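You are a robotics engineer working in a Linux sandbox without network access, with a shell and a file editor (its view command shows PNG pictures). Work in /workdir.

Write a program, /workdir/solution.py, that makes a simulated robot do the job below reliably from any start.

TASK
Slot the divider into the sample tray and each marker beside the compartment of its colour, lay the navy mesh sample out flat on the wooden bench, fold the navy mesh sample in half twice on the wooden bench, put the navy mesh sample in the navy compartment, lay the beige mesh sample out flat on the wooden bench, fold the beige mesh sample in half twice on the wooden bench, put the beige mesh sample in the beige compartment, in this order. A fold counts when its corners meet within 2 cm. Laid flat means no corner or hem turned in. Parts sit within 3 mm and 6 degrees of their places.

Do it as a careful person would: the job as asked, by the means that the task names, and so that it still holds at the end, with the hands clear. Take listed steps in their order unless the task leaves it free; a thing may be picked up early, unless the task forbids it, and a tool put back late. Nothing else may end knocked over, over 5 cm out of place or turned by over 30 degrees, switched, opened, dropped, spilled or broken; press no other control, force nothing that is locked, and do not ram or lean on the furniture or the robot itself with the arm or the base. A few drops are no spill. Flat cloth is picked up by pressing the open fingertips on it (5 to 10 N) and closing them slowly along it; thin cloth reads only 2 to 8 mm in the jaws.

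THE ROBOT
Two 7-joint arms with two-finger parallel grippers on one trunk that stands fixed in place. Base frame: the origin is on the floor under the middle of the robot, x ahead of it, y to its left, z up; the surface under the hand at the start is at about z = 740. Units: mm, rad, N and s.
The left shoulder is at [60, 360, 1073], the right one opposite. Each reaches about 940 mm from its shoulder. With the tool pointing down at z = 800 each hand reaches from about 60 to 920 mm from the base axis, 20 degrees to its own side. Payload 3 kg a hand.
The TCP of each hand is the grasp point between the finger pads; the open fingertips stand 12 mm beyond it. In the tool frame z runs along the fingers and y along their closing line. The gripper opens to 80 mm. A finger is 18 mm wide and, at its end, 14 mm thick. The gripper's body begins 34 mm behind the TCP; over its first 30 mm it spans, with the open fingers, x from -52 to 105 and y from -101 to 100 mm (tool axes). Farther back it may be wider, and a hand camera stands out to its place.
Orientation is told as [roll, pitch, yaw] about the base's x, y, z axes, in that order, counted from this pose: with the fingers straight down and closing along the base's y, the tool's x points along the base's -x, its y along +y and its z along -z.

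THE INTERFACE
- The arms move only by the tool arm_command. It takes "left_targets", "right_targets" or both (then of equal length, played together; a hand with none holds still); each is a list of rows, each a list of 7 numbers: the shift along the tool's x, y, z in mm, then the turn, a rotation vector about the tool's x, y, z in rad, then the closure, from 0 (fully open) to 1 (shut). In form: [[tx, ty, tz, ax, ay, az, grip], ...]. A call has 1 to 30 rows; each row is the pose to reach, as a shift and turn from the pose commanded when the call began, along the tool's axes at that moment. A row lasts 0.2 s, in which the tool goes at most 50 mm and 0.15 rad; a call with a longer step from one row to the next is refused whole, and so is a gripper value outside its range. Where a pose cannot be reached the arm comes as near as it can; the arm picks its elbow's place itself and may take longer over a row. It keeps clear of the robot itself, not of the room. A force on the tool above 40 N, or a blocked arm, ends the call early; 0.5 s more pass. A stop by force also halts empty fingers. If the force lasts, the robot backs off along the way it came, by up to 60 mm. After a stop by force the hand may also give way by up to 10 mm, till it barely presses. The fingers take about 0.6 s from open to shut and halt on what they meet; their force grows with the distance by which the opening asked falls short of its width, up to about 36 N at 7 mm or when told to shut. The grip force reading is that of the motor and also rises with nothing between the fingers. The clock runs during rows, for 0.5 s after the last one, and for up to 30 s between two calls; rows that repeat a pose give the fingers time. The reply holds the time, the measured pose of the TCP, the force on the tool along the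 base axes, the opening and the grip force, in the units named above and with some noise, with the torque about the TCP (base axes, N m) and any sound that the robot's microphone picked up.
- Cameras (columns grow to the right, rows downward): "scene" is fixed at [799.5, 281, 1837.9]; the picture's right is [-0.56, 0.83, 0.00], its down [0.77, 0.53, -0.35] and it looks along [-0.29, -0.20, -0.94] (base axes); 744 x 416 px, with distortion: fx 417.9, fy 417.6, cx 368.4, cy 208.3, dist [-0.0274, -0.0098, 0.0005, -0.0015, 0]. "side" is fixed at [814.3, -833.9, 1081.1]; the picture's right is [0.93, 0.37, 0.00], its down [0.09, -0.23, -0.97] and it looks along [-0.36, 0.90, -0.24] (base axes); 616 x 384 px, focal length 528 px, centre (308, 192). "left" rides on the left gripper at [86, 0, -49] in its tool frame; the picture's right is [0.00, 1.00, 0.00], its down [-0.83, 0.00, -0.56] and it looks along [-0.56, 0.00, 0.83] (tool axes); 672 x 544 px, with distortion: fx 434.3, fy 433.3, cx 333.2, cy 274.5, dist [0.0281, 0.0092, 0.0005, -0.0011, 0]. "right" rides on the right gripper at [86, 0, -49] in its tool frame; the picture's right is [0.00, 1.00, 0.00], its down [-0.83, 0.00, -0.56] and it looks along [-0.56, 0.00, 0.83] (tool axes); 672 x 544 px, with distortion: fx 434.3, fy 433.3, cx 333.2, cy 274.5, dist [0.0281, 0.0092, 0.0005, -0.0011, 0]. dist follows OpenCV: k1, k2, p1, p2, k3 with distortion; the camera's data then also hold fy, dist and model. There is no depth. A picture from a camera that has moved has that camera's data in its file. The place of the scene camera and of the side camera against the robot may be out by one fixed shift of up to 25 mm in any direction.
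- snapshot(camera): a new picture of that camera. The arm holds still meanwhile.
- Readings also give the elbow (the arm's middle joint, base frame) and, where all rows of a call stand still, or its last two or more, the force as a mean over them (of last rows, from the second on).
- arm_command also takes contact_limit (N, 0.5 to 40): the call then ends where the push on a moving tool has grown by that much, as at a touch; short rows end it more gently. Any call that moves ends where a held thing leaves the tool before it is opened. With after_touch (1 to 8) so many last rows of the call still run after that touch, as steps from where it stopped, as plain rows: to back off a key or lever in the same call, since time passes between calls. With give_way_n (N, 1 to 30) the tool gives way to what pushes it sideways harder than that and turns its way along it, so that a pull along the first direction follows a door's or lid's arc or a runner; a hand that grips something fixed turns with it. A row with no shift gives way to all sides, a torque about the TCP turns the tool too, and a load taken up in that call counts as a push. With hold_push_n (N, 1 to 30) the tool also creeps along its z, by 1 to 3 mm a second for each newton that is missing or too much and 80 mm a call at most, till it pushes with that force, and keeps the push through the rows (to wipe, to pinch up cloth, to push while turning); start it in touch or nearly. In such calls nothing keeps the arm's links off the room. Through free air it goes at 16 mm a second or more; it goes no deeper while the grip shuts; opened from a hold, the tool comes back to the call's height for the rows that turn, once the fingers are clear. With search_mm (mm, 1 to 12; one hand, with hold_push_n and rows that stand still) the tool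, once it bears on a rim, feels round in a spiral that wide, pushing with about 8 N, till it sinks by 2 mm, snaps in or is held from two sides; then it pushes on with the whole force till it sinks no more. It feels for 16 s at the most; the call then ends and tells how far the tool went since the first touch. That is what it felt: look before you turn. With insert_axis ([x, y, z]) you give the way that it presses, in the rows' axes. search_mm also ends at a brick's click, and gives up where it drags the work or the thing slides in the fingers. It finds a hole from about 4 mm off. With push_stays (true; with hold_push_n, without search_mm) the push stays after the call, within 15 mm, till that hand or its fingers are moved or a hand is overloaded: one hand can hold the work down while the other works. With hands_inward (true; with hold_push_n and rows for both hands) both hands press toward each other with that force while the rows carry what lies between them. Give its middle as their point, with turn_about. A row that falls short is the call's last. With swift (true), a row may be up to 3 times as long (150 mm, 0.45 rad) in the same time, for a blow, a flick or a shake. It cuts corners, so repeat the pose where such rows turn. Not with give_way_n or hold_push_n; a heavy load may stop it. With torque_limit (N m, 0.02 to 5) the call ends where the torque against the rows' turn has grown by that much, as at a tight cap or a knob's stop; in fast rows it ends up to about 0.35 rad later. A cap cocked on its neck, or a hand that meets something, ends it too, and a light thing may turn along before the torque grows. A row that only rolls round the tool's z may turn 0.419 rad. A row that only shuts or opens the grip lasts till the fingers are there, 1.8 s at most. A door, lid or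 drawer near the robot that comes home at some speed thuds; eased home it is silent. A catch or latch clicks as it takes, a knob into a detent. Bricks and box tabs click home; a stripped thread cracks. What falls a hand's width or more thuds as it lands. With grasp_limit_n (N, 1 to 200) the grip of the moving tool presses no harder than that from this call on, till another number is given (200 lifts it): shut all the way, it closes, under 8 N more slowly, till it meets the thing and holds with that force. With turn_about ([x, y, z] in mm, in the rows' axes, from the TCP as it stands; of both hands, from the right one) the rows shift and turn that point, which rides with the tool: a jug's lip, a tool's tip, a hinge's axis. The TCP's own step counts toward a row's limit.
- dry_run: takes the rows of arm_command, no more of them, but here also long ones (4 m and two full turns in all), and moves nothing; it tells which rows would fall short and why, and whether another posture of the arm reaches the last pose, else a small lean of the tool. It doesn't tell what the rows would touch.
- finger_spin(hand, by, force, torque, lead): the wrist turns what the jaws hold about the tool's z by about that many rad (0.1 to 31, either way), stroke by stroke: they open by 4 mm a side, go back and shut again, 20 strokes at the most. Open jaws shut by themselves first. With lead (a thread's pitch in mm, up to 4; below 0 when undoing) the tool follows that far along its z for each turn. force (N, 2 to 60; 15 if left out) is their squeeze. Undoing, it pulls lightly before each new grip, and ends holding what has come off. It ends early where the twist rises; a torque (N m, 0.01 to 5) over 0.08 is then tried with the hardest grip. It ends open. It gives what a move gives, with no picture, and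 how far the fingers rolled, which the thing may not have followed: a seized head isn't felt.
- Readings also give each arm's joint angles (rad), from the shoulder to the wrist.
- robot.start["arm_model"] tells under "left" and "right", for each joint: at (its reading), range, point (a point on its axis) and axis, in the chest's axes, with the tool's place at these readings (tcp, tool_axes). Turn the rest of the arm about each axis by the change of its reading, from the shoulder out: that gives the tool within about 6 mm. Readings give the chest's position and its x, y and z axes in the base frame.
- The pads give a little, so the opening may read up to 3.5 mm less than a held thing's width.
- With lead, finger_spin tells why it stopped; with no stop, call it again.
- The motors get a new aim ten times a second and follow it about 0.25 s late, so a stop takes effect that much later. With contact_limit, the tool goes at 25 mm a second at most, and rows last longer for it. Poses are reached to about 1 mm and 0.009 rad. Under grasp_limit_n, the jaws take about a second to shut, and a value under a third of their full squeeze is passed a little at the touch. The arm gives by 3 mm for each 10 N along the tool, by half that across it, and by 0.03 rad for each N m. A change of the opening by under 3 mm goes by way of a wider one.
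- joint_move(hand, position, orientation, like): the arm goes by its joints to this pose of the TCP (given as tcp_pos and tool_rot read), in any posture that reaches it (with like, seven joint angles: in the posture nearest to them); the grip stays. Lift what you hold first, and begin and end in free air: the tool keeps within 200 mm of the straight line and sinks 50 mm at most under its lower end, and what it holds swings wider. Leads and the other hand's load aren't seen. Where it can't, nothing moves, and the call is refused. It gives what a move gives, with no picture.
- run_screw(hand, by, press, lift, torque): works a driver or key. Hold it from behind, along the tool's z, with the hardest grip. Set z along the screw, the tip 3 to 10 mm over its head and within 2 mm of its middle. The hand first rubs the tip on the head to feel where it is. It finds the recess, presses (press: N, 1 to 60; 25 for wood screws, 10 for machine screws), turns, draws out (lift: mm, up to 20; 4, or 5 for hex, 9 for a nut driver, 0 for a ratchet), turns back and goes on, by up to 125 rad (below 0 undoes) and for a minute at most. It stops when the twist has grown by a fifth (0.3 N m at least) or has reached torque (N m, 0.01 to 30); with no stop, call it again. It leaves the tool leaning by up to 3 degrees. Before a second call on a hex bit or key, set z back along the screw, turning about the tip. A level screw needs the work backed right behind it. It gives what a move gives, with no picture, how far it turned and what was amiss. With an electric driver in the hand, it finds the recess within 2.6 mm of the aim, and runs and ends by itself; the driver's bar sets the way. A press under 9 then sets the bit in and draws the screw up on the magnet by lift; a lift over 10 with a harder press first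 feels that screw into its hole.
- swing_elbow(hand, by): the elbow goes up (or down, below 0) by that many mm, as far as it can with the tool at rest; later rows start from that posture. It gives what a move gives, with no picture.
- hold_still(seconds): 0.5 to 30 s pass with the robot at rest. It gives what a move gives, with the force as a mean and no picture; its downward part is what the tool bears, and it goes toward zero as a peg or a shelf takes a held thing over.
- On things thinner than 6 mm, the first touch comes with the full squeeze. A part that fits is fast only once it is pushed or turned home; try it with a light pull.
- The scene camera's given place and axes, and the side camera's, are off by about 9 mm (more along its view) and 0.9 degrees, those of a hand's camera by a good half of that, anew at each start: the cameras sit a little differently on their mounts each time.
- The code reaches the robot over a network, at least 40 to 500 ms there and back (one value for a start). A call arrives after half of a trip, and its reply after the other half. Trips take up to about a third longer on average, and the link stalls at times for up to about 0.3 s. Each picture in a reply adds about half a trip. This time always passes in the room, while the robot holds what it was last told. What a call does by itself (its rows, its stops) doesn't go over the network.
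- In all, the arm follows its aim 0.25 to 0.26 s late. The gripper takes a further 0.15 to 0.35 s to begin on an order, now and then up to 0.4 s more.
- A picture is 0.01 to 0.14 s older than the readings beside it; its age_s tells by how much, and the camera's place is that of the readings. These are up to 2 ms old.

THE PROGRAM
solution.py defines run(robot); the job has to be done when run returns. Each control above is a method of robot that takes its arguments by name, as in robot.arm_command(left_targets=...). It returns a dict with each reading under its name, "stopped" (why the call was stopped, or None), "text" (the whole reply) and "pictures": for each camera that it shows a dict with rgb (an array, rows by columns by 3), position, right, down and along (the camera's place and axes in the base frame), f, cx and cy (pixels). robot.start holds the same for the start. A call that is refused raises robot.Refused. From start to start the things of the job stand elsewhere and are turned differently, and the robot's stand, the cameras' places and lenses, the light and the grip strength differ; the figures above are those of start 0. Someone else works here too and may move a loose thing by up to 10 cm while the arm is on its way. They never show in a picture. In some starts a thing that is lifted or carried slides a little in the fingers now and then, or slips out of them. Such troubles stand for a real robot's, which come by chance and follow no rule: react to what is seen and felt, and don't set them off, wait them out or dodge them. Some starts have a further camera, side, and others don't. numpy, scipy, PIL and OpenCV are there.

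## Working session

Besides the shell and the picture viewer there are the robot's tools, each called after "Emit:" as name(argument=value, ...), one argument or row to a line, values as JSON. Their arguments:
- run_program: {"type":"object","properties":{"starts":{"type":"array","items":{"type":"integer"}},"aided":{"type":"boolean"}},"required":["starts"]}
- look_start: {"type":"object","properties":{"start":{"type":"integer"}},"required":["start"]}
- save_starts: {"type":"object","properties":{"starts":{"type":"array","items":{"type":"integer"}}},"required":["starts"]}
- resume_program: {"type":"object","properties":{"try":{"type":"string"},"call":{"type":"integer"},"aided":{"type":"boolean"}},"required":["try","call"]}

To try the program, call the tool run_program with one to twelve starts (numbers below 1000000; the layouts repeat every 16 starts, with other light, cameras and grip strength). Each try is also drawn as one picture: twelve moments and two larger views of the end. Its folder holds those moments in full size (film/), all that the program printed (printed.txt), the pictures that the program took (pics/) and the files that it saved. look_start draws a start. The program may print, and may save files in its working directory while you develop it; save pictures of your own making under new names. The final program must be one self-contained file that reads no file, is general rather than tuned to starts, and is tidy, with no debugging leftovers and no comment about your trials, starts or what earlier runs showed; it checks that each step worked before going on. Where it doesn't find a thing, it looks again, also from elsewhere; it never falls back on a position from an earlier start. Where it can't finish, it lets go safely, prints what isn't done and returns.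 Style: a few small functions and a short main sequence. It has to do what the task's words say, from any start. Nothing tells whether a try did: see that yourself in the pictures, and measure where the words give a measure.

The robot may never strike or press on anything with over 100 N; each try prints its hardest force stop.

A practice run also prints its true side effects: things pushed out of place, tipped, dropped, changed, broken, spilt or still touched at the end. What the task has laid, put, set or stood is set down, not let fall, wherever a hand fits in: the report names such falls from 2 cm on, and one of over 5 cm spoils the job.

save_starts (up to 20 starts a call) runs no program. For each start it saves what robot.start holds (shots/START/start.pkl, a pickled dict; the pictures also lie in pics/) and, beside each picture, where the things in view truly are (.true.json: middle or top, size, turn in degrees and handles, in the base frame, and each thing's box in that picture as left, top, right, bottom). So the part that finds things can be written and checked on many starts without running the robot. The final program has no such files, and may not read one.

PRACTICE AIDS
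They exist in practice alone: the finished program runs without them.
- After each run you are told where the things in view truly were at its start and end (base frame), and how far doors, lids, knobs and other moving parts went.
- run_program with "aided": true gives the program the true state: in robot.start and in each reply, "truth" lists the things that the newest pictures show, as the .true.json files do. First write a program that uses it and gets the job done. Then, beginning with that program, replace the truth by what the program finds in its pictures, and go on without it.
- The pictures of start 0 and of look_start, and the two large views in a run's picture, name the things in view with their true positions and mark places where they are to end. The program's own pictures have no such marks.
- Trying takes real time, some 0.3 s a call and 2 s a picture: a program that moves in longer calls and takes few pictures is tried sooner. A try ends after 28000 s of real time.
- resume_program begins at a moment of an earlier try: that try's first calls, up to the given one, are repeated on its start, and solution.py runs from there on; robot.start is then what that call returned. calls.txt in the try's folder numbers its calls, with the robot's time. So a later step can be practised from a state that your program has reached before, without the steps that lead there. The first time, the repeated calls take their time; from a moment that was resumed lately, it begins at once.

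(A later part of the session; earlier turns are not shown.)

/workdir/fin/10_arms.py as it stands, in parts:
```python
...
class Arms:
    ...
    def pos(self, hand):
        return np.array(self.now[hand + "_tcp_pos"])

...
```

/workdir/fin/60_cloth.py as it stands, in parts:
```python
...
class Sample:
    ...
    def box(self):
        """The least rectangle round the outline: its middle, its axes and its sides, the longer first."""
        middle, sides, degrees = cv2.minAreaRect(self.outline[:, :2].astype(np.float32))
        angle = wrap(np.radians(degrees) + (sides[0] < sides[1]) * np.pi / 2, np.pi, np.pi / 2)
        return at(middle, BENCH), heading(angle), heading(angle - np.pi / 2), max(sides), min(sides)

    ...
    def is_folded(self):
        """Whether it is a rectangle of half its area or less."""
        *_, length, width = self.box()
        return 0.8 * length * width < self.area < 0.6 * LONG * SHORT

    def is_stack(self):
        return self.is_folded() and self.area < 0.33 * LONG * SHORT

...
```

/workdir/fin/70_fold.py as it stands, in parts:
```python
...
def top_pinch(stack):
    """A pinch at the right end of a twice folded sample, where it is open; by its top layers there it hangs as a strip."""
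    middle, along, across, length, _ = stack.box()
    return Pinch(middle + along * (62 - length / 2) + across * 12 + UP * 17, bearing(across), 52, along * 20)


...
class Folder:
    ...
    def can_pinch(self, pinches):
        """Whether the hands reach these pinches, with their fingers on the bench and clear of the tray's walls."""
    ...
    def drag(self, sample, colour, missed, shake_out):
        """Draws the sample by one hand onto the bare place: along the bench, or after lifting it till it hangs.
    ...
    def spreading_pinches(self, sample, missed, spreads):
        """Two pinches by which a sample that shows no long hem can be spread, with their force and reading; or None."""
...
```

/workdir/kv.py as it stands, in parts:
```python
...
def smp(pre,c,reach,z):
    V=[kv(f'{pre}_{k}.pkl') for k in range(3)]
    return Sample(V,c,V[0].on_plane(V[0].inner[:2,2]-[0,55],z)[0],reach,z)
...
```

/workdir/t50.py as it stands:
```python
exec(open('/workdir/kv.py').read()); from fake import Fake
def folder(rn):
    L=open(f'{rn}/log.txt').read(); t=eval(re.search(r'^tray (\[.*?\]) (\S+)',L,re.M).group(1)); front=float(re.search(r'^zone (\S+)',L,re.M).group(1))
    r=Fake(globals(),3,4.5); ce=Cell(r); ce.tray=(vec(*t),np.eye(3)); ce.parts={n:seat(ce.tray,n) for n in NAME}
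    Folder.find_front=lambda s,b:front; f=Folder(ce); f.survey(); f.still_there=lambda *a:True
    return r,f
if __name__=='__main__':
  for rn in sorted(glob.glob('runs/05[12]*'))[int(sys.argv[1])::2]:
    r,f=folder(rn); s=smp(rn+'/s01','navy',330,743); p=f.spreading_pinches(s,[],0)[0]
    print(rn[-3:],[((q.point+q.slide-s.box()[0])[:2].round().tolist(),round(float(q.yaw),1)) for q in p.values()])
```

```bash
cd /workdir; sed -n 330,610p fin/70_fold.py
```

```text
                (left, left_leg), (right, right_leg) = [(a, 0), (b, 1)][::-way]
                yaw = wrap(bearing(left.point - right.point) - np.pi / 2)
                pinches = {"left": corner_pinch(left, left_leg, yaw), "right": corner_pinch(right, right_leg, yaw)}
                fresh = all(sum(span(pinch.point, spot) < 20 for spot in missed) < 2 for pinch in pinches.values())
                if abs(yaw) < 1.3 and fresh and self.can_pinch(pinches) and self.keeps_arms_apart(pinches):
                    return pinches, way
        return None, 0

    def first_workable(self, pairs):
        """The first pair of pinches that the two hands can make together, or None."""
        far, close = {hand: [] for hand in HANDS}, []
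        for pair in pairs:
            pair = sorted(pair, key=lambda pinch: -pinch.point[1])
            way = pair[0].point - pair[1].point
            if way[1] < 0.3 * span(way) or any(span(way, other) < 12 for other in close) \
                    or any(span(pinch.point, spot) < 12 for hand, pinch in zip(HANDS, pair) for spot in far[hand]):
                continue
            pair = {hand: pinch._replace(yaw=wrap(pinch.yaw, np.pi, bearing(way) - np.pi / 2 - 0.6 * SIDE[hand]))
                    for hand, pinch in zip(HANDS, pair)}
            room = span(*(pinch.point + pinch.slide for pinch in pair.values()))
            if room > 10 + sum(bulk(pinch.yaw, -SIDE[hand] * unit(way)) for hand, pinch in pair.items()):
                failing = [hand for hand in HANDS if not self.can_pinch({hand: pair[hand]})]
                if failing:
                    far[failing[0]].append(pair[failing[0]].point)
                elif self.keeps_arms_apart(pair):
                    return pair
                else:
                    close.append(way)
        return None

    def drag(self, sample, colour, missed, shake_out):
        """Draws the sample by one hand onto the bare place: along the bench, or after lifting it till it hangs.

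        Returns the place of the pinch if that missed.
        """
        arms, way = self.arms, self.middle - sample.middle
        low = way[1] < 205 and (span(way) > 150 or not shake_out) and not sample.is_stack()
        way = unit(way) if span(way) > 150 else heading(self.random.choice([-1, 1]) * np.pi / 2)
        force, reading = (6, ANY) if len(missed) > 1 else (3.5 if sample.is_folded() else 6, ANY if low else SINGLE)
        if sample.is_stack():
            way, force, reading = vec(0, -1, 0), (5, 4, 7)[len(missed) % 3], FEW
        goal = at(self.middle + [0, 25, 0] + way * [100, 170, 0], BENCH + 28)
        for _, pinch in sorted(all_pinches(sample, missed), key=lambda choice: -choice[1].point @ way * low - choice[0])[:60]:
            for hand in sorted(HANDS, key=lambda hand: span(arms.shoulder(hand), pinch.point)):
                if self.can_pinch({hand: pinch}) and arms.reaches(hand, goal, self.grip(pinch.yaw)):
                    if not self.pinch({hand: pinch}, colour, force, reading):
                        return [pinch.point]
                    start = arms.pos(hand)
                    middle = [start + UP * 20, vec(goal[0], start[1], BENCH + 55)] if low else \
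                        [start + UP * 400, at(self.middle - way * [60, 190, 0], BENCH + 440)]
                    if arms.glide({hand: [(pos,) for pos in (*middle, goal)]}, step=30) and arms.pos(hand)[2] < BENCH + 45:
                        self.release([hand])
                    self.set_down()
                    self.last_seen[colour] = self.middle
                    return []
        if not missed:
            raise Trouble(f"the {colour} sample is out of reach")
        return []

    def slide(self, sample, hem):
        """Presses the open fingertips on the sample and slides it to the middle of the bare place, with a hem turned square."""
        arms, (a, b) = self.arms, (corner.point for corner in hem)
        turn = wrap(np.pi / 2 - bearing(b - a), np.pi)
        start, axes = sample.middle, [tool(-turn / 2), tool(turn / 2)]
        goal = self.middle + [0, 35 - (yawed(turn) @ ((a + b) / 2 - start))[1], 0]
        for hand in sorted(HANDS, key=lambda hand: abs(span(arms.shoulder(hand), goal) - 520)):
            arms.park(OTHER[hand])
            if arms.reaches(hand, goal + UP * TIP, axes[1]) and arms.travel(hand, at(start, BENCH + 55), axes[0]):
                arms.touch(hand, at(start, BENCH + TIP + 4))
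                arms.move(hand, rows=4, hold_push_n=5)
                arms.move(hand, at(goal, arms.pos(hand)[2]), axes[1], step=10, rows=20, hold_push_n=5)
                self.release([hand], 80)
                return

    def lay_by_hem(self, width, way):
        """Draws the hanging sample down onto the bare place, outward (1) or toward the robot (-1)."""
        if self.sweep([(way * x, z) for x, z in ((-187, 292), (-130, 272), (-75, 245), (20, 152), (105, 75))], width, step=24):
            self.land(self.middle + [135 * way, 0, 0], vec(0, 1, 0), vec(way, 0, 0), width, BENCH)

    def spreading_pinches(self, sample, missed, spreads):
        """Two pinches by which a sample that shows no long hem can be spread, with their force and reading; or None."""
        if spreads >= 4 or sample.middle[1] < self.side - 205:
            return None
        gap, force = (42, 2.5) if sample.is_folded() else (52, 4.5) if missed and len(self.failed) == 1 else (46, 3.2)
        pinches = self.first_workable(thread_pairs(sample, missed, gap))
        if pinches:
            return pinches, force, SINGLE
        if span(sample.middle, self.middle) < (340 if sample.is_heaped() else 150) and not sample.is_folded():
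            pinches = self.first_workable(wide_pairs(sample, missed, 25 * spreads, self.random))
        return pinches and (pinches, 6, ANY)

    def spread(self, pinches, way):
        """Hangs the pinched sample up and draws it out on the bare place: by a long hem in the given way, else outward."""
        taut = LONG - 2 * INSET - 36
        width = self.hang(pinches, (-185 * way, 350), taut) if way else self.hang(pinches, (-140, 390), 470, 27)
        if way and width > taut - 22:
            self.lay_by_hem(width, way)
        elif width and self.sweep([(-170, 380), (-175, 320), (-110, 240), (15, 110), (120, 32)], width - 4, 27):
            self.release(HANDS)
        self.set_down()

    def lay_flat(self, colour):
        """Spreads the sample out; returns the pinches for the hem by which it can be folded.

        By both corners of a long hem it falls flat. By the ends of a long thread it trails such a hem.
        By any two places far apart, or by one corner, it mostly shows such a thread.
        """
        way, missed, spreads, slid = 1, [], 0, False
        while True:
            self.check_clock()
            sample = self.see(colour)
            near, _ = self.hem_pinches(sample, [-1], missed)
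            if near and sample.is_flat() and span(sample.middle, self.middle) < 120:
                print(f"The {colour} sample lies flat.")
                return near
            hem, way = (None, 0) if sample.is_folded() else self.hem_pinches(sample, [-way, way] if way else [-1, 1], missed)
            slid = not (slid or hem or sample.is_folded()) and span(sample.middle, self.middle) < 150 and bool(sample.long_hems())
            if slid:
                self.slide(sample, sample.long_hems()[0])
                continue
            pinches, force, reading = (hem, 6, SINGLE) if hem else self.spreading_pinches(sample, missed, spreads) or [None] * 3
            if not pinches:
                miss = self.drag(sample, colour, missed, spreads > 0 or sample.is_heaped())
                missed, spreads = (missed + miss, spreads) if miss else ([], 0)
            elif self.pinch(pinches, colour, force, reading if len(missed) < 5 else ANY):
                self.spread(pinches, way)
                self.last_seen[colour], missed, spreads = self.middle, [], spreads + (not hem)
            else:
                missed += [pinches[hand].point for hand in self.failed]

    # ------------------------------------------------------------ folding

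    def corner_below(self, hand, colour):
        """The corner of the lower half that lies before a hand, or None."""
        spot = at(self.arms.pos(hand) + [-50, 52 * SIDE[hand], 0], BENCH + 3)
        near = Sample([self.arms.photo(hand)], colour, spot, 130)
        corners = [corner for corner in near.corners if span(corner.point, spot) < 55 and corner.legs.sum(0) @ [1, -SIDE[hand], 0] > 1.9]
        return min(corners, key=lambda corner: corner.point[0]).point if corners else None

    def inspect(self, colour, lower, legs, layers, floor=BENCH):
        """Looks at a fold's open corner; None if there is none.

        Where the top layer hides the lowest on the bench, it goes by where that was seen before.
        """
        near = self.scan(colour, at(lower + legs.sum(0) * 20, floor + 3.6 * layers), 230, 110)
        if not near or not grown(near.mask, -25).any():
            return None
        legs = near.squared(lower, legs) if layers > 2 else legs
        level = min(np.percentile(near.height[grown(near.mask, -25)], 20), floor + 3.3 * layers + 1.5)
        top, outer = near.top_corner(lower, legs), near.outer_corner(lower, legs)
        if outer is None:
            return None
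        outer = near.lifted(outer, 5 * legs.sum(0))
        top = outer + 45 * legs.sum(0) if top is None else top
        inset, expected = (top - outer) @ legs.T, (top - lower) @ legs.T
        offset = np.where((inset > 3) | (floor > BENCH), inset, np.minimum(inset, expected))
        hump = near.value(near.height, outer + lattice(*[np.arange(10, 96 - 10 * layers, 4)] * 2) @ legs).max() - level
        print(f"The {colour} sample in {layers} layers: corners {span(offset):.0f} mm apart, hump {hump:.0f} mm.")
        return OpenEnd(outer, legs, inset, offset, hump > 15 or top[2] > level + 7.5)

    def lower_corners(self, colour, width):
        """Brings the hem back over the lower half till both hands see its corners; returns them, or None."""
        corners = dict.fromkeys(HANDS)
        for place in ((-12, 80), (-34, 70)):
            if self.sweep([place], width, FOLD_ASIDE, step=20):
                corners = {hand: self.corner_below(hand, colour) if corner is None else corner for hand, corner in corners.items()}
                if all(corner is not None for corner in corners.values()):
                    return list(corners.values()) if abs(span(*corners.values()) - LONG) < 15 else None
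        return None

    def fold_first(self, colour, hem):
        """Hangs the flat sample by its near hem, lays the lower half out and brings the hem back over it.

        Returns the strip's open corners, the left one first, or None if they do not meet.
        """
        if not self.pinch(hem, colour):
            return None
        width = self.hang(hem, (-160, 310), 0, FOLD_ASIDE)
        self.last_seen[colour] = self.middle + [20, FOLD_ASIDE, 0]
        if width and self.sweep([(-158, 305), (-105, 278), (-45, 242), (75, 155), (58, 128)], width, FOLD_ASIDE, step=28):
            below = self.lower_corners(colour, width)
            if below:
                along = unit(below[0] - below[1])
                across = np.cross(along, UP)
                self.land(np.mean(below, 0) + across * 9.5 - along * 4, along, -across, width, BENCH + 3)
                ends = [self.inspect(colour, corner, np.array([across, -SIDE[hand] * along]), 2) for hand, corner in zip(HANDS, below)]
                return [end.point for end in ends] if all(end and end.meets() for end in ends) else None
            if self.sweep([(60, 200), (185, 350)], width, step=25) and self.sweep([(185, 345)], width, rows=6):
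                self.lay_by_hem(width, -1)
                self.last_seen[colour] = self.middle
        self.set_down()
        return None

    def pinch_end(self, hand, colour, corner, legs, layers):
        """Pinches all layers at the open end of a folded sample; returns the TCP's place along the corner's legs, or None."""
        for across, edge, gap, force in END_PINCHES[layers]:
            slide = gap / 2 - 2.2 * layers
            pinch = Pinch(at(corner + [across, edge + gap / 2] @ legs, BENCH + 3.6 * layers), wrap(bearing(legs[0]), np.pi), gap,
                          legs[1] * slide, corner + 25 * legs)
            if self.pinch({hand: pinch}, colour, force, ALL_OF[layers]):
                return vec(across, edge + gap / 2 + slide)
            end = self.inspect(colour, corner, legs, layers)
            if not end or span(end.inset) > MEET + 2 or span(end.point, corner) > 25:
                break
            corner = end.point
        return None

    def fold_second(self, colour, left, right):
        """Lays the strip's left half over its right half; returns the open corner and its legs, or None if the corners do not meet."""
        arms, along = self.arms, unit(left - right)
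        legs = np.array([np.cross(along, UP), along])
        held = self.pinch_end("left", colour, left, legs * [[1], [-1]], 2)
        if held is None:
            return None
        start, axes = arms.pos("left"), arms.axes("left")
        end = at(right + (held + [0, 12]) @ legs, start[2])
        self.last_seen[colour] = right + [75, 95] @ legs
        way = ((.04, 22), (.25, 76), (.5, 135), (.62, 122), (.76, 85), (.88, 48), (.96, 34), (1, 28))
        way = [(start + (end - start) * share + UP * rise, axes) for share, rise in way]
        if not arms.glide({"left": way}, step=21) or arms.width("left") < 7:
            if self.holding() and arms.glide({"left": way[-2::-1]}, step=25):
                self.release(["left"], 78)
            self.set_down()
            return None
        self.let_spring({"left": -along}, BENCH + 8)
        end = self.inspect(colour, right, legs, 4)
        return end if end and end.meets() else None

    def stow(self, colour, stack):
        """Takes the folded sample by its open end and lays it into its compartment; tells whether it lies there, still folded."""
        self.cell.check_tray()
        arms, (centre, frame) = self.arms, self.cell.tray
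        legs = frame.T[:2] * np.sign(frame[0, 0])
        goal = centre + frame @ COMPARTMENT[colour] - [78, 99] @ legs
        held = self.pinch_end("right", colour, stack.point, stack.legs, 4)
        if held is None:
            return False
        start, axes = arms.pos("right"), tool(bearing(legs[0]))
        end = at(goal + held @ legs, start[2] + 6)
        way = [(start + stack.legs[1] * along + UP * rise,) for along, rise in ((10, 40), (50, 140), (60, 210))]
        way += [(end + legs[1] * along + UP * rise, axes) for along, rise in ((88, 210), (88, 112), (48, 72), (17, 46), (9, 40))]
        self.last_seen[colour] = goal + [75, 95] @ legs
        if not arms.glide({"right": way[:5]}, step=28) or not self.holding():
            self.set_down()
            return False
        arms.glide({"right": way[5:]}, step=14)
        self.let_spring({"right": -1.9 * legs[1]}, BENCH + 15)
        sample = self.in_compartment(colour)
        stack = sample and self.inspect(colour, goal, legs, 4, BENCH + 6)
        return stack and stack.meets() and abs(sample.sides(stack.point, stack.legs)[1] - LONG / 2 - 2) < 9

    def in_compartment(self, colour, slack=3):
        """The sample as seen from above, if it lies within its compartment's walls, else None."""
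        sample, (centre, frame) = self.see(colour, 330, 19), self.cell.tray
        reach = abs((sample.lifted(sample.outline[::10]) - centre) @ frame - COMPARTMENT[colour])[:, :2].max(0)
        return sample if (reach - [97, 117] < slack).all() else None

    def finish(self, colour):
        """Lays a sample flat, folds it twice and stows it; begins anew where a step comes out badly."""
        while True:
            strip = self.fold_first(colour, self.lay_flat(colour))
            stack = strip and self.fold_second(colour, *strip)
            if stack and self.stow(colour, stack):
                return
            print(f"The {colour} sample came out badly and is laid out again.")

    def check_samples(self):
        """Makes sure that each sample still lies in its compartment."""
        self.cell.check_tray()
        for colour in COMPARTMENT:
            if not self.in_compartment(colour, 12):
                self.finish(colour)
```

```bash
cd /workdir; cat > t51.py <<'EOF'
exec(open('/workdir/t50.py').read().split("if __name__")[0])
for rn in ('runs/052_start419','runs/052_start439','runs/052_start403'):
    for n,(d,z) in ((8,(330,759)),):
        r,f=folder(rn)
        try: s=smp(f'{rn}/s{n:02d}','navy',d,z)
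        except Exception as e: print(rn,n,e); continue
        print(rn,n,'area',round(s.area),'stack',s.is_stack(),'folded',s.is_folded(),[np.round(x,1) for x in s.box()])
        p=top_pinch(s); print(' top',p, f.can_pinch({'right':p}))
        print(' spreading',f.spreading_pinches(s,[],0))
        op=f.pinch
        def pin(pinches,*a): print('  pinch',{h:(q.point.round(),round(q.yaw,2),q.gap) for h,q in pinches.items()},a); r.width=5; return op(pinches,*a)
        f.pinch=pin
        print(' drag ->',f.drag(s,'navy',[],True), r.bad, f.arms.pos('right').round(), f.middle.round())
EOF
python3 t51.py; cat fake.py; cat kv.py; cat sv.py
```

```text
runs/052_start419 8 area 28971 stack True folded True [array([ 449., -457.,  740.]), array([-0.,  1.,  0.]), array([1., 0., 0.]), np.float64(195.0), np.float64(157.1)]
 top Pinch(point=array([ 461.2343338 , -492.43246216,  757.        ]), yaw=np.float64(0.005775943875055978), gap=52, slide=array([-0.11551824, 19.99966639,  0.        ]), edges=None) False
 spreading None
  pinch {'right': (array([ 434., -455.,  758.]), np.float64(-1.57), np.int64(46))} ('navy', 5, (2.2, 11))
 drag -> [] [] [ 472. -271.  938.] [ 472. -126.  740.]
runs/052_start439 8 area 27861 stack True folded True [array([524. , -50.8, 740. ]), array([0., 1., 0.]), array([ 1., -0.,  0.]), np.float64(190.8), np.float64(154.1)]
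 top Pinch(point=array([535.3442923 , -84.43351307, 757.        ]), yaw=np.float64(-0.01942216751383885), gap=52, slide=array([ 0.38841893, 19.99622791,  0.        ]), edges=None) True
 spreading None
  pinch {'right': (array([535., -84., 757.]), np.float64(-0.02), 52)} ('navy', 5, (2.2, 11))
 drag -> [] [] [ 521. -173.  938.] [521. -28. 740.]
runs/052_start403 8 area 45188 stack False folded False [array([612.7, -53.3, 740. ]), array([0.1, 1. , 0. ]), array([ 1. , -0.1,  0. ]), np.float64(420.7), np.float64(169.3)]
 top Pinch(point=array([ 611.37599218, -202.14265067,  757.        ]), yaw=np.float64(-0.0894808810461174), gap=52, slide=array([ 1.78723038, 19.91998513,  0.        ]), edges=None) True
 spreading ({'left': Pinch(point=array([566.76510537,  14.11828595, 744.15484619]), yaw=np.float64(-1.4996795078056806), gap=50, slide=array([18.95197303,  1.35008086,  0.        ]), edges=array([[535.55656178,   1.86974291, 744.15484619],
       [558.71694621,  28.58297171, 744.15484619]])), 'right': Pinch(point=array([ 564.20884528, -234.22293079,  745.93139648]), yaw=np.float64(0.25645807529679676), gap=50, slide=array([-4.81946525, 18.37859501,  0.        ]), edges=array([[ 581.99878413, -262.63979332,  745.93139648],
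       [ 551.47502062, -244.7988331 ,  745.93139648]]))}, 6, (2.2, 30))
  pinch {'right': (array([ 564., -234.,  746.]), np.float64(0.26), 50)} ('navy', 6, (2.2, 30))
 drag -> [] [] [ 383. -188.  938.] [ 470. -127.  740.]
# offline smoke test: perfect kinematics, canned pictures
import pickle, numpy as np
class Fake:
    class Refused(Exception): pass
    def __init__(s, G, n=3, width=8):
        s.G=G; s.start=pickle.load(open(f'/workdir/shots/{n}/start.pkl','rb')); s.now=dict(s.start); s.arms=G['Arms'](s); s.width=width; s.calls=0; s.bad=[]
    def put(s,h,p,A):
        s.now[h+'_tcp_pos']=list(p); s.now[h+'_tool_rot']=list(s.G['Rotation'].from_matrix(A*[-1,1,-1]).as_euler('xyz'))
        j=s.arms.posture(h,p,A)
        if j is None: s.bad.append((s.calls,h,np.round(p).tolist(),np.round(A[:,2],2).tolist()))
        else: s.now[h+'_joint angles']=list(j)
    def out(s): s.calls+=1; s.now.update(stopped=None,text='',time=s.calls); s.arms.now=s.now; return dict(s.now)
    def arm_command(s,**k):
        s.arms.now=s.now
        for h in ('left','right'):
            rows=k.get(h+'_targets')
            if rows:
                R=np.array(rows,float); assert 1<=len(R)<=30 and np.isfinite(R).all(); import json; json.dumps(k)
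                d=np.diff(np.r_[np.zeros((1,7)),R],axis=0); assert np.linalg.norm(d[:,:3],axis=1).max()<=50, d; 
                Q=[np.eye(3)]+[s.G['spin'](r[3:6]) for r in R]; assert max(np.linalg.norm(s.G['turn_of'](a.T@b)) for a,b in zip(Q,Q[1:]))<=0.15
                p,A=s.arms.pos(h),s.arms.axes(h); s.put(h,p+A@R[-1,:3]-[0,0,5*(k.get('hold_push_n')==7)],A@Q[-1]); s.now[h+'_grip_width']=max(80*(1-R[-1,6]),s.width)
        return s.out()
    def joint_move(s,hand,position,orientation,like): s.put(hand,np.array(position),s.G['tool'](*orientation[::-1])); return s.out()
    def hold_still(s,seconds): return s.out()
    def snapshot(s,camera):
        o=s.out(); p=dict(s.start['pictures'][camera]); A=s.arms.axes(camera)
        p.update(position=s.arms.pos(camera)+A@[86,0,-49],right=A[:,1],down=A@[-.83,0,-.56],along=A@[-.56,0,.83]); o['pictures']={camera:p}; return o
exec(open('/workdir/sv.py').read())
def kv(p):
    v=pickle.load(open(p,'rb')); K=v['inner']
    return View(dict(rgb=v['rgb'],position=v['place'],right=v['frame'][:,0],down=v['frame'][:,1],along=v['frame'][:,2],f=K[0,0],fy=K[1,1],cx=K[0,2],cy=K[1,2]),v['lens'])
import re, os
def hm(m,lo,span): return cv2.applyColorMap((np.clip((m.height-lo)/span,0,1)*255).astype(np.uint8),cv2.COLORMAP_TURBO)[...,::-1]
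def gam(v): r=v.rgb; return 255*(r/255)**(0.6 if np.median(r[150:350,250:420])<110 else 1.3)
def crop(p,box=(90,390,130,530),size=(280,210)):
    if not os.path.exists(p): return np.zeros((size[1],size[0],3))
    return cv2.resize(gam(kv(p))[box[0]:box[1],box[2]:box[3]],size,interpolation=cv2.INTER_AREA)
def smp(pre,c,reach,z):
    V=[kv(f'{pre}_{k}.pkl') for k in range(3)]
    return Sample(V,c,V[0].on_plane(V[0].inner[:2,2]-[0,55],z)[0],reach,z)
import glob
def pic(run,L,i,g=0.65):
    n=sum(' snap ' in l for l in L[:i]); fs=sorted((f for f in glob.glob(f'{run}/pics/*.png') if not os.path.basename(f).startswith('000')),key=lambda f:int(os.path.basename(f).split('_')[0]))
    return 255*(cv2.imread(fs[n-1])[...,::-1]/255.)**g
def tag(im,t,s=1.2):
    im=np.clip(im,0,255).astype(np.uint8).copy(); cv2.putText(im,str(t),(4,int(28*s)),0,s,(255,0,0),max(1,int(2.2*s))); return im
def lines(run): return open(run+'/log.txt').read().split('\n')
import pickle, glob, sys, numpy as np, cv2
src = ''.join(open(f).read() for f in sorted(glob.glob('/workdir/fin/[0-8]*.py')))
exec(src); log = lambda *a: None
def load(path):
    d = pickle.load(open(path,'rb')); out = {}; lens = {'left': np.zeros(6), 'right': np.zeros(6)}
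    for k, v in d.items():
        if k == 'truth' or v is None: out[k] = v; continue
        K=v['inner']; w = View(dict(rgb=v['rgb'],position=v['place'],right=v['frame'][:,0],down=v['frame'][:,1],along=v['frame'][:,2],f=K[0,0],fy=K[1,1],cx=K[0,2],cy=K[1,2],dist=v['dist']),None)
        w.lens = lens['left' if k[:2] in ('lt','lp','na','be') or k=='ovL' else 'right']; out[k] = w
    out['lens'] = lens
    return out
SV = {int(p.split('start')[1].split('/')[0]): p for p in glob.glob('/workdir/runs/024_*/survey.pkl')}
def sheet(ims, cols, w=None, out='/workdir/v/a.png', labels=None):
    ims = [np.clip(i,0,255).astype(np.uint8) for i in ims]
    ims = [cv2.cvtColor(i, cv2.COLOR_GRAY2RGB) if i.ndim==2 else i for i in ims]
    if w: ims = [cv2.resize(i,(w,int(i.shape[0]*w/i.shape[1])),interpolation=cv2.INTER_AREA if w<i.shape[1] else cv2.INTER_CUBIC) for i in ims]
    H = max(i.shape[0] for i in ims); W = max(i.shape[1] for i in ims); rows = -(-len(ims)//cols)
    S = np.zeros((rows*H, cols*W, 3), np.uint8)
    for k,i in enumerate(ims):
        y,x = k//cols*H, k%cols*W; S[y:y+i.shape[0], x:x+i.shape[1]] = i
        if labels: cv2.putText(S,str(labels[k]),(x+3,y+14),0,0.5,(255,0,0),1)
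    cv2.imwrite(out, S[...,::-1])
def loadc(s):
    d=load(SV[s]); tray,lens=pickle.load(open('/workdir/calib.pkl','rb'))[s]
    for h in lens: d['lens'][h][:]=lens[h]
    d['tray']=tray
    return d
import json
def pv(path, lens):
    j=json.load(open(path[:-4]+'.json')); j=j.get('camera',j) if isinstance(j.get('camera'),dict) else j
    j['rgb']=cv2.imread(path)[...,::-1]; return View(j,lens)
def calib(run):
    lens=np.zeros(6); P=sorted(glob.glob(run+'/pics/*_right.png'))[1:]; V=[pv(p,lens) for p in P]
    pose=tray_in(V[0]); views=V[:4]
    seeds = [TRAY.fit([view], *TRAY.hunt([view], pose[0][None], pose[1][None], [10, 10, 6, .02, .02, .03]), range(6), signed=True) for view in views]
    tray = TRAY.fit(views, at(pose[0], BENCH), yawed(bearing(pose[1][:, 0])), [0, 1, 5], [lens], True, seeds)
    return V, tray
def draw(m):
    t=m.tone; im=np.clip((280*np.exp(t)-12)/(1+np.exp(t)),0,255); im=np.clip((im-im[m.seen].mean())*1.3+140,0,255).astype(np.uint8); im[~m.seen]//=3
    P=lambda p:(int(round(p[1]-m.origin[1])),int(round(p[0]-m.origin[0])))
    if m.area:
        for p in m.outline[::2]: im[P(p)[::-1]]=(255,0,0)
    for c in m.corners:
        for l in c.legs: cv2.line(im,P(c.point),P(c.point+l*c.clear),(0,255,0),1)
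        cv2.putText(im,str(int(c.clear)),P(c.point+c.legs.sum(0)*25),0,0.6,(255,255,0),2)
    return im
```

```bash
cd /workdir; cat fin/60_cloth.py
```

```text
# ---------------------------------------------------------------- seeing the samples

LONG, SHORT = 378.0, 291.0      # a sample's hems
PITCH = 5.6                     # from thread to thread of its weave


def grown(mask, by):
    """A mask widened by so many pixels, or narrowed if that is below 0."""
    disc = cv2.getStructuringElement(cv2.MORPH_ELLIPSE, (2 * abs(by) + 1,) * 2)
    return (cv2.dilate if by > 0 else cv2.erode)(mask.astype(np.uint8), disc) > 0


def largest(mask):
    labels, _ = ndimage.label(mask)
    return mask & (labels == np.bincount(labels[mask], minlength=1).argmax())


def unit(direction):
    return heading(bearing(direction))


class Corner(NamedTuple):
    point: np.ndarray
    legs: np.ndarray        # along its two edges; the second is a quarter turn to the left of the first
    clear: float            # how far from the corner the cloth is smooth and its edges straight
    run: int                # its place along the outline, which runs anticlockwise
    smooth: np.ndarray      # for each leg, whether a pinch along it would find smooth cloth


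class Sample:
    """A mesh sample as one picture shows it, redrawn from straight above at a pixel for each millimetre."""

    def __init__(self, views, colour, centre, reach=330, z=BENCH + 3):
        self.views, view = views, views[0]
        self.origin, steps = vec(centre[0] - reach, centre[1] - reach, z), np.arange(2 * reach)
        pixels = view.pixels(self.origin + lattice(steps, steps, [0])).reshape(2 * reach, -1, 2).astype(np.float32)
        self.seen = view.shows(pixels)
        rgb = blur(view.rgb, 0.4 * view.inner[0, 0] / np.linalg.norm(view.place - at(centre, z)))
        rgb = np.clip(cv2.remap(rgb, pixels, None, cv2.INTER_CUBIC, borderMode=cv2.BORDER_REPLICATE), 0, 255)
        self.tone = np.log((rgb + 12) / (280 - rgb))
        self.weave, self.twist, bare = self.find_weave()
        blueness = blur(np.log((rgb[..., 2] + 12) / (rgb[..., 0] + 12)), 2)
        blue = blueness - np.median(blueness[bare] if bare.any() else blueness) > 0.56
        self.mask = self.find_mask(grown(blue, -2) if colour == "navy" else ~grown(blue, 6), bare | (blue != (colour == "navy")))
        self.area = self.mask.sum()
        if self.area:
            ring = max(cv2.findContours(self.mask.astype(np.uint8), cv2.RETR_EXTERNAL, cv2.CHAIN_APPROX_NONE)[0], key=len)[:, 0]
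            run = np.r_[0, np.cumsum(np.linalg.norm(np.diff(ring, axis=0), axis=1))]
            self.outline = self.origin + np.stack([np.interp(np.arange(run[-1]), run, k) for k in (ring[:, 1], ring[:, 0], 0 * run)], 1)
            self.middle = self.origin + [*ndimage.center_of_mass(self.mask), 0]
            self.cut = self.value(ndimage.binary_erosion(self.seen, iterations=12), self.outline) < 0.5
            self.whole = not self.cut.any()
        self.corners = self.find_corners() if self.area > 2000 else []

    def value(self, image, points):
        return sample(image.astype(np.float32), (points - self.origin)[..., 1::-1])

    def box(self):
        """The least rectangle round the outline: its middle, its axes and its sides, the longer first."""
        middle, sides, degrees = cv2.minAreaRect(self.outline[:, :2].astype(np.float32))
        angle = wrap(np.radians(degrees) + (sides[0] < sides[1]) * np.pi / 2, np.pi, np.pi / 2)
        return at(middle, BENCH), heading(angle), heading(angle - np.pi / 2), max(sides), min(sides)

    def is_flat(self):
        """Whether it shows four corners, its hems at full length between them, its full area and no hump."""
        corners = np.array([corner.point for corner in self.corners])
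        if len(corners) != 4:
            return False
        hems = np.sort(np.linalg.norm(corners - np.roll(corners, 1, 0), axis=1))
        humps = grown(self.height > np.median(self.height[self.mask]) + 11, -5)
        return np.abs(hems - [SHORT, SHORT, LONG, LONG]).max() < 16 and self.area > 0.97 * LONG * SHORT and not humps.any()

    def is_folded(self):
        """Whether it is a rectangle of half its area or less."""
        *_, length, width = self.box()
        return 0.8 * length * width < self.area < 0.6 * LONG * SHORT

    def is_stack(self):
        return self.is_folded() and self.area < 0.33 * LONG * SHORT

    def is_heaped(self):
        return self.area < 0.7 * LONG * SHORT

    def twist_at(self, points):
        """The direction of the weave at these points, up to a quarter turn."""
        return np.arctan2(*(self.value(part(4 * self.twist), points) for part in (np.sin, np.cos))) / 4

    def squared(self, point, legs):
        """The legs of a corner, turned to run with the weave there."""
        turns = self.twist_at(point + lattice(*[np.arange(25, 70, 5)] * 2) @ legs) - bearing(legs[0])
        return legs @ yawed(np.median(wrap(turns, np.pi / 2))).T

    def outer_corner(self, point, legs):
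        """The corner near a point that all layers together make, or None."""
        rim = (self.outline[~self.cut] - point) @ legs.T
        rim = rim[(abs(rim) < 45).all(1)]
        return at(point + np.percentile(rim, 8, axis=0) @ legs, self.origin[2]) if len(rim) > 40 else None

    def sides(self, point, legs):
        """How far the outline reaches from a corner, along each of its legs."""
        rim = (self.outline - point) @ legs.T
        return vec(*(rim[abs(rim[:, 1 - k] - 35) < 20, k].max(initial=0) for k in (0, 1)))

    def lifted(self, points, inward=0):
        """The true places of points of the drawing, going by the heights there or a step inward."""
        eye, z = self.views[0].camera()[0], self.value(self.height, points + inward)[..., None]
        return eye + (points - eye) * (z - eye[2]) / (self.origin[2] - eye[2])

    def top_corner(self, point, legs):
        """The top layer's corner near a point: the innermost place where two breaks in the weave meet squarely, or None."""
        steps, view = np.arange(-35, 90, 0.5), self.views[0]
        points, grey = at(point, self.origin[2]) + lattice(steps, steps).reshape(len(steps), -1, 2) @ legs, view.tone.mean(2)

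        def pattern(shift):
            image = sample(grey, view.pixels(points + shift))
            return image - blur(image, 5)

        here, insets, score = pattern(0), lattice(*[np.arange(-25, 50)] * 2), 1
        for order in (1, -1):
            sigmas, shifts = (6, 2)[::order], lattice(np.arange(4, 7, 0.25), np.arange(-2, 3) * 0.4) @ legs[::order]
            breaks = np.min([cv2.GaussianBlur((here - pattern(shift)) ** 2, (0, 0), sigmas[0], None, sigmas[1]) for shift in shifts], 0)
            breaks = np.sqrt(breaks / np.median(blur(here ** 2, 6)[-110:, -110:]))
            breaks = np.clip(breaks - np.median(breaks[-110:, -110:]), 0, 0.55)
            lines = np.arange(4, 37, 4)[:, None] * lattice(np.linspace(-0.3, 0.3, 7), [1])[:, None, ::order]
            score = np.minimum(score, sample(breaks, 2 * (insets[:, None, None] + lines + 35)[..., ::-1]).mean(2).max(1))
        found = insets[score > 0.44]
        if not len(found):
            return None
        inset = found[found.sum(1) > found.sum(1).max() - 3].mean(0) - 2.5
        return self.lifted(at(point, self.origin[2]) + inset @ legs, 7 * legs.sum(0))

    def is_hem(self, start, length):
        """Whether a stretch of the outline runs with the weave and lies low, as a hem does and a fold does not."""
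        runs = start + np.arange(20, length - 20, 5)
        ahead, behind = (self.outline[(runs + step) % len(self.outline)] for step in (10, -10))
        inside, angles = (ahead + behind) / 2 + np.cross(UP, ahead - behind) * 0.7, np.arctan2(*(ahead - behind).T[1::-1])
        along = abs(wrap(self.twist_at(inside) - angles, np.pi / 2)) < 0.2
        return along.mean() > 0.75 and np.percentile(self.value(self.height, inside), 35) < BENCH + 13

    def long_hems(self):
        """Pairs of corners with a long hem between them; seen from that hem, the left one comes first."""
        pairs = [(a, b, (b.run - a.run) % len(self.outline)) for a, b in zip(self.corners, self.corners[1:] + self.corners[:1])]
        return [(a, b) for a, b, length in pairs if -55 < length - LONG < 45 and a.smooth[0] and b.smooth[1] and self.is_hem(a.run, length)]

    def smooth(self, points, directions, reach):
        """Which of these lines, given by their middles, run over one layer of smooth cloth."""
        lines = points[:, None] + directions[:, None] * np.linspace(-reach, reach, 13)[:, None]
        twist = np.hypot(*(self.value(part(4 * self.twist), lines).mean(1) for part in (np.cos, np.sin)))
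        return (self.value(self.weave * self.mask, lines).min(1) > 2) & (twist > 0.8)

    def threads(self, inset):
        """Long threads that show from end to end: their worth, a smooth place up to inset from each end, and the way inward."""
        field = np.dstack([np.cos(4 * self.twist), np.sin(4 * self.twist), self.weave * self.mask])

        def follow(points, angles):
            cos, sin, weave = np.moveaxis(self.value(field, points), -1, 0)
            return wrap(np.arctan2(sin, cos) / 4, np.pi / 2, angles), weave > 1.6

        seeds = grid(self.middle, 270, 6)
        places = [np.tile(seeds[follow(seeds, 0)[1]], (4, 1))]
        angles, showing = [np.repeat(np.arange(4) * np.pi / 2, len(places[0]) // 4)], []
        for step in range(96 if len(places[0]) else 0):
            angle, woven = follow(places[-1], angles[-1])
            angles.append(angle)
            places.append(places[-1] + 4 * heading(angle))
            showing.append(woven & (abs(angle - angles[max(1, step - 3)]) < 0.15))
        places, angles, threads = np.array(places), np.array(angles[1:]), []
        steps = np.cumprod(showing, 0).sum(0)
        for k in np.flatnonzero(steps > 76):
            spare = np.clip((steps[k] - 65) // 2, 8, inset // 4)
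            ends, turned = places[[spare, steps[k] - spare], k], angles[[spare, steps[k] - spare], k]
            inward = heading(turned + [0, np.pi])
            beside = np.array([ends + inward * ahead + np.cross(inward, UP) * aside for ahead in (0, 24) for aside in (-11, 11)])
            there, woven = follow(beside, turned)
            if woven.all() and abs(there - turned).max() < 0.11:
                threads.append((4 * steps[k] - 150 * np.ptp(angles[:steps[k], k]), self.lifted(ends), inward))
        return threads

    @cached_property
    def depth(self):
        """How far each pixel lies inside the outline."""
        return ndimage.distance_transform_edt(self.mask)

    def sweep_heights(self, levels):
        """How badly the second and the third picture agree with the first at each pixel, were the cloth at each of these heights."""
        eye, costs = self.views[0].camera()[0], []
        for z in levels:
            scale = (z - eye[2]) / (self.origin[2] - eye[2])
            plane = np.c_[[0, scale, 0], [scale, 0, 0], eye + (self.origin - eye) * scale]
            first, *others = (cv2.warpPerspective(view.detail, view.camera()[1] @ (plane - np.outer(view.camera()[0], UP)), self.mask.shape,
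                                                  flags=cv2.WARP_INVERSE_MAP | cv2.INTER_CUBIC) for view in self.views)
            costs.append([blur((other - first) ** 2, 2) for other in others])
        return np.swapaxes(costs, 0, 1)

    @cached_property
    def height(self):
        """The z of the cloth at each pixel: roughly by the nearer picture, which cannot mistake a thread for the next, then by both."""
        levels = np.arange(BENCH - 8, BENCH + 76, 2)
        near, costs = self.sweep_heights(levels)
        costs += near
        rough = levels[np.argmin([blur(cost, 2) + 0.02 * z for z, cost in zip(levels.tolist(), costs + 3 * near)], 0)]
        best = np.argmin([cost + 9 * (abs(rough - z) > 8).astype(np.float32) for z, cost in zip(levels, costs)], 0).clip(1, len(levels) - 2)
        below, here, above = (np.take_along_axis(costs, best[None] + k, 0)[0] for k in (-1, 0, 1))
        height = levels[best] + np.clip((below - above) / (below - 2 * here + above + 1e-6), -2, 2)
        return np.where(self.mask, cv2.medianBlur(height.astype(np.float32), 5), BENCH)

    def find_weave(self):
        """How clearly threads cross at each pixel, their direction up to a quarter turn, and where all is smooth."""
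        grey = self.tone.mean(2)
        grey -= blur(grey, 2.5)
        x, y = np.indices(grey.shape, np.float32) * np.float32(2 * np.pi / PITCH)
        angles, waves = np.arange(12, dtype=np.float32) * np.float32(np.pi / 12), []
        for angle in angles:
            phase = x * np.cos(angle) + y * np.sin(angle)
            waves.append(np.hypot(blur(grey * np.cos(phase), 4), blur(grey * np.sin(phase), 4)))
        waves = np.array(waves)
        crossed, floor = np.minimum(waves[:6], waves[6:]), np.sort(waves, 0)[3]
        noise = np.percentile(floor[self.seen], 30)
        twist = np.angle(np.tensordot(np.exp(4j * angles[:6]), crossed ** 2, 1)) / 4
        return blur(crossed.max(0), 2) / (blur(floor, 3) + 1.3 * noise) * self.seen, twist, self.seen & (waves.max(0) < 5 * noise)

    def find_mask(self, coloured, other):
        """The largest woven patch of the right colour, out to the sharpest edge round it."""
        woven = grown(grown(coloured & (self.weave > 3), -4), 4)
        patch = largest(ndimage.binary_fill_holes(grown(woven, 14)))
        inside = grown(patch, -14) & coloured
        outside = ~grown(patch, 10) | (other & ~grown(inside, 4)) | ~self.seen
        smooth = blur(self.tone, 1.6)
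        slope = np.hypot(*(np.linalg.norm(np.gradient(smooth, axis=k), axis=2) for k in (0, 1)))
        cost = (np.sqrt(slope / slope.max()) * 60000).astype(np.uint16)
        return largest(flood(cost, grown(inside, -4), outside))

    def find_corners(self):
        """The square corners of the outline whose edges run with the weave."""
        ring, corners = self.outline, []
        ahead, behind = np.roll(ring, -25, 0) - ring, np.roll(ring, 25, 0) - ring
        bend = np.linalg.norm(ahead + behind, axis=1) * self.value(self.mask, ring + (ahead + behind) / 4)
        for i in np.flatnonzero((bend > 22) & ~self.cut & (bend == ndimage.maximum_filter1d(bend, 50, mode="wrap"))):
            sides = [ring[(i + way * np.arange(6, 120)) % len(ring)] for way in (1, -1)]
            legs = np.array([unit(side[25:40].mean(0) - side[:15].mean(0)) for side in sides])
            normals = np.cross(UP, legs)[:, :2]
            if abs(legs[0] @ legs[1]) > 0.3:
                continue
            point = at(np.linalg.solve(normals, [normal @ side[:30, :2].mean(0) for normal, side in zip(normals, sides)]), ring[0, 2])
            legs = np.array([heading(bearing(legs.sum(0)) + turn) for turn in (-np.pi / 4, np.pi / 4)])
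            twist = self.twist[tuple((point + legs.sum(0) * 20 - self.origin)[:2].astype(int).clip(0, len(self.twist) - 1))]
            straight = [np.argmax(np.r_[abs(np.cross(leg, side - point)[:, 2]) > 3 + np.arange(114) / 8, True]) + 6
                        for leg, side in zip(legs, sides)]
            steps = lattice(*[np.arange(14, 120, 4)] * 2)
            rough = self.value(self.weave, point + steps @ legs) < 2
            clear = min(*straight, steps[rough].sum(1).min(initial=120))
            if abs(wrap(twist - bearing(legs[0]), np.pi / 2)) < 0.2 and clear > 40:
                smooth = self.smooth(point + [[40, 22], [22, 40]] @ legs, legs, 24)
                corners.append(Corner(self.lifted(point, 10 * legs.sum(0)) if self.views[1:] else point, legs, clear, i, smooth))
        return corners


def flood(cost, inside, outside):
    """Where the flood from inside arrives first, when both floods rise through the costs."""
    for level in np.percentile(cost[~inside & ~outside], np.linspace(4, 100, 25)) if inside.any() else ():
        low = (cost <= level)
        for _ in range(6):
            inside = inside | (grown(inside, 1) & low & ~outside)
            outside = outside | (grown(outside, 1) & low & ~inside)
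    return inside
```

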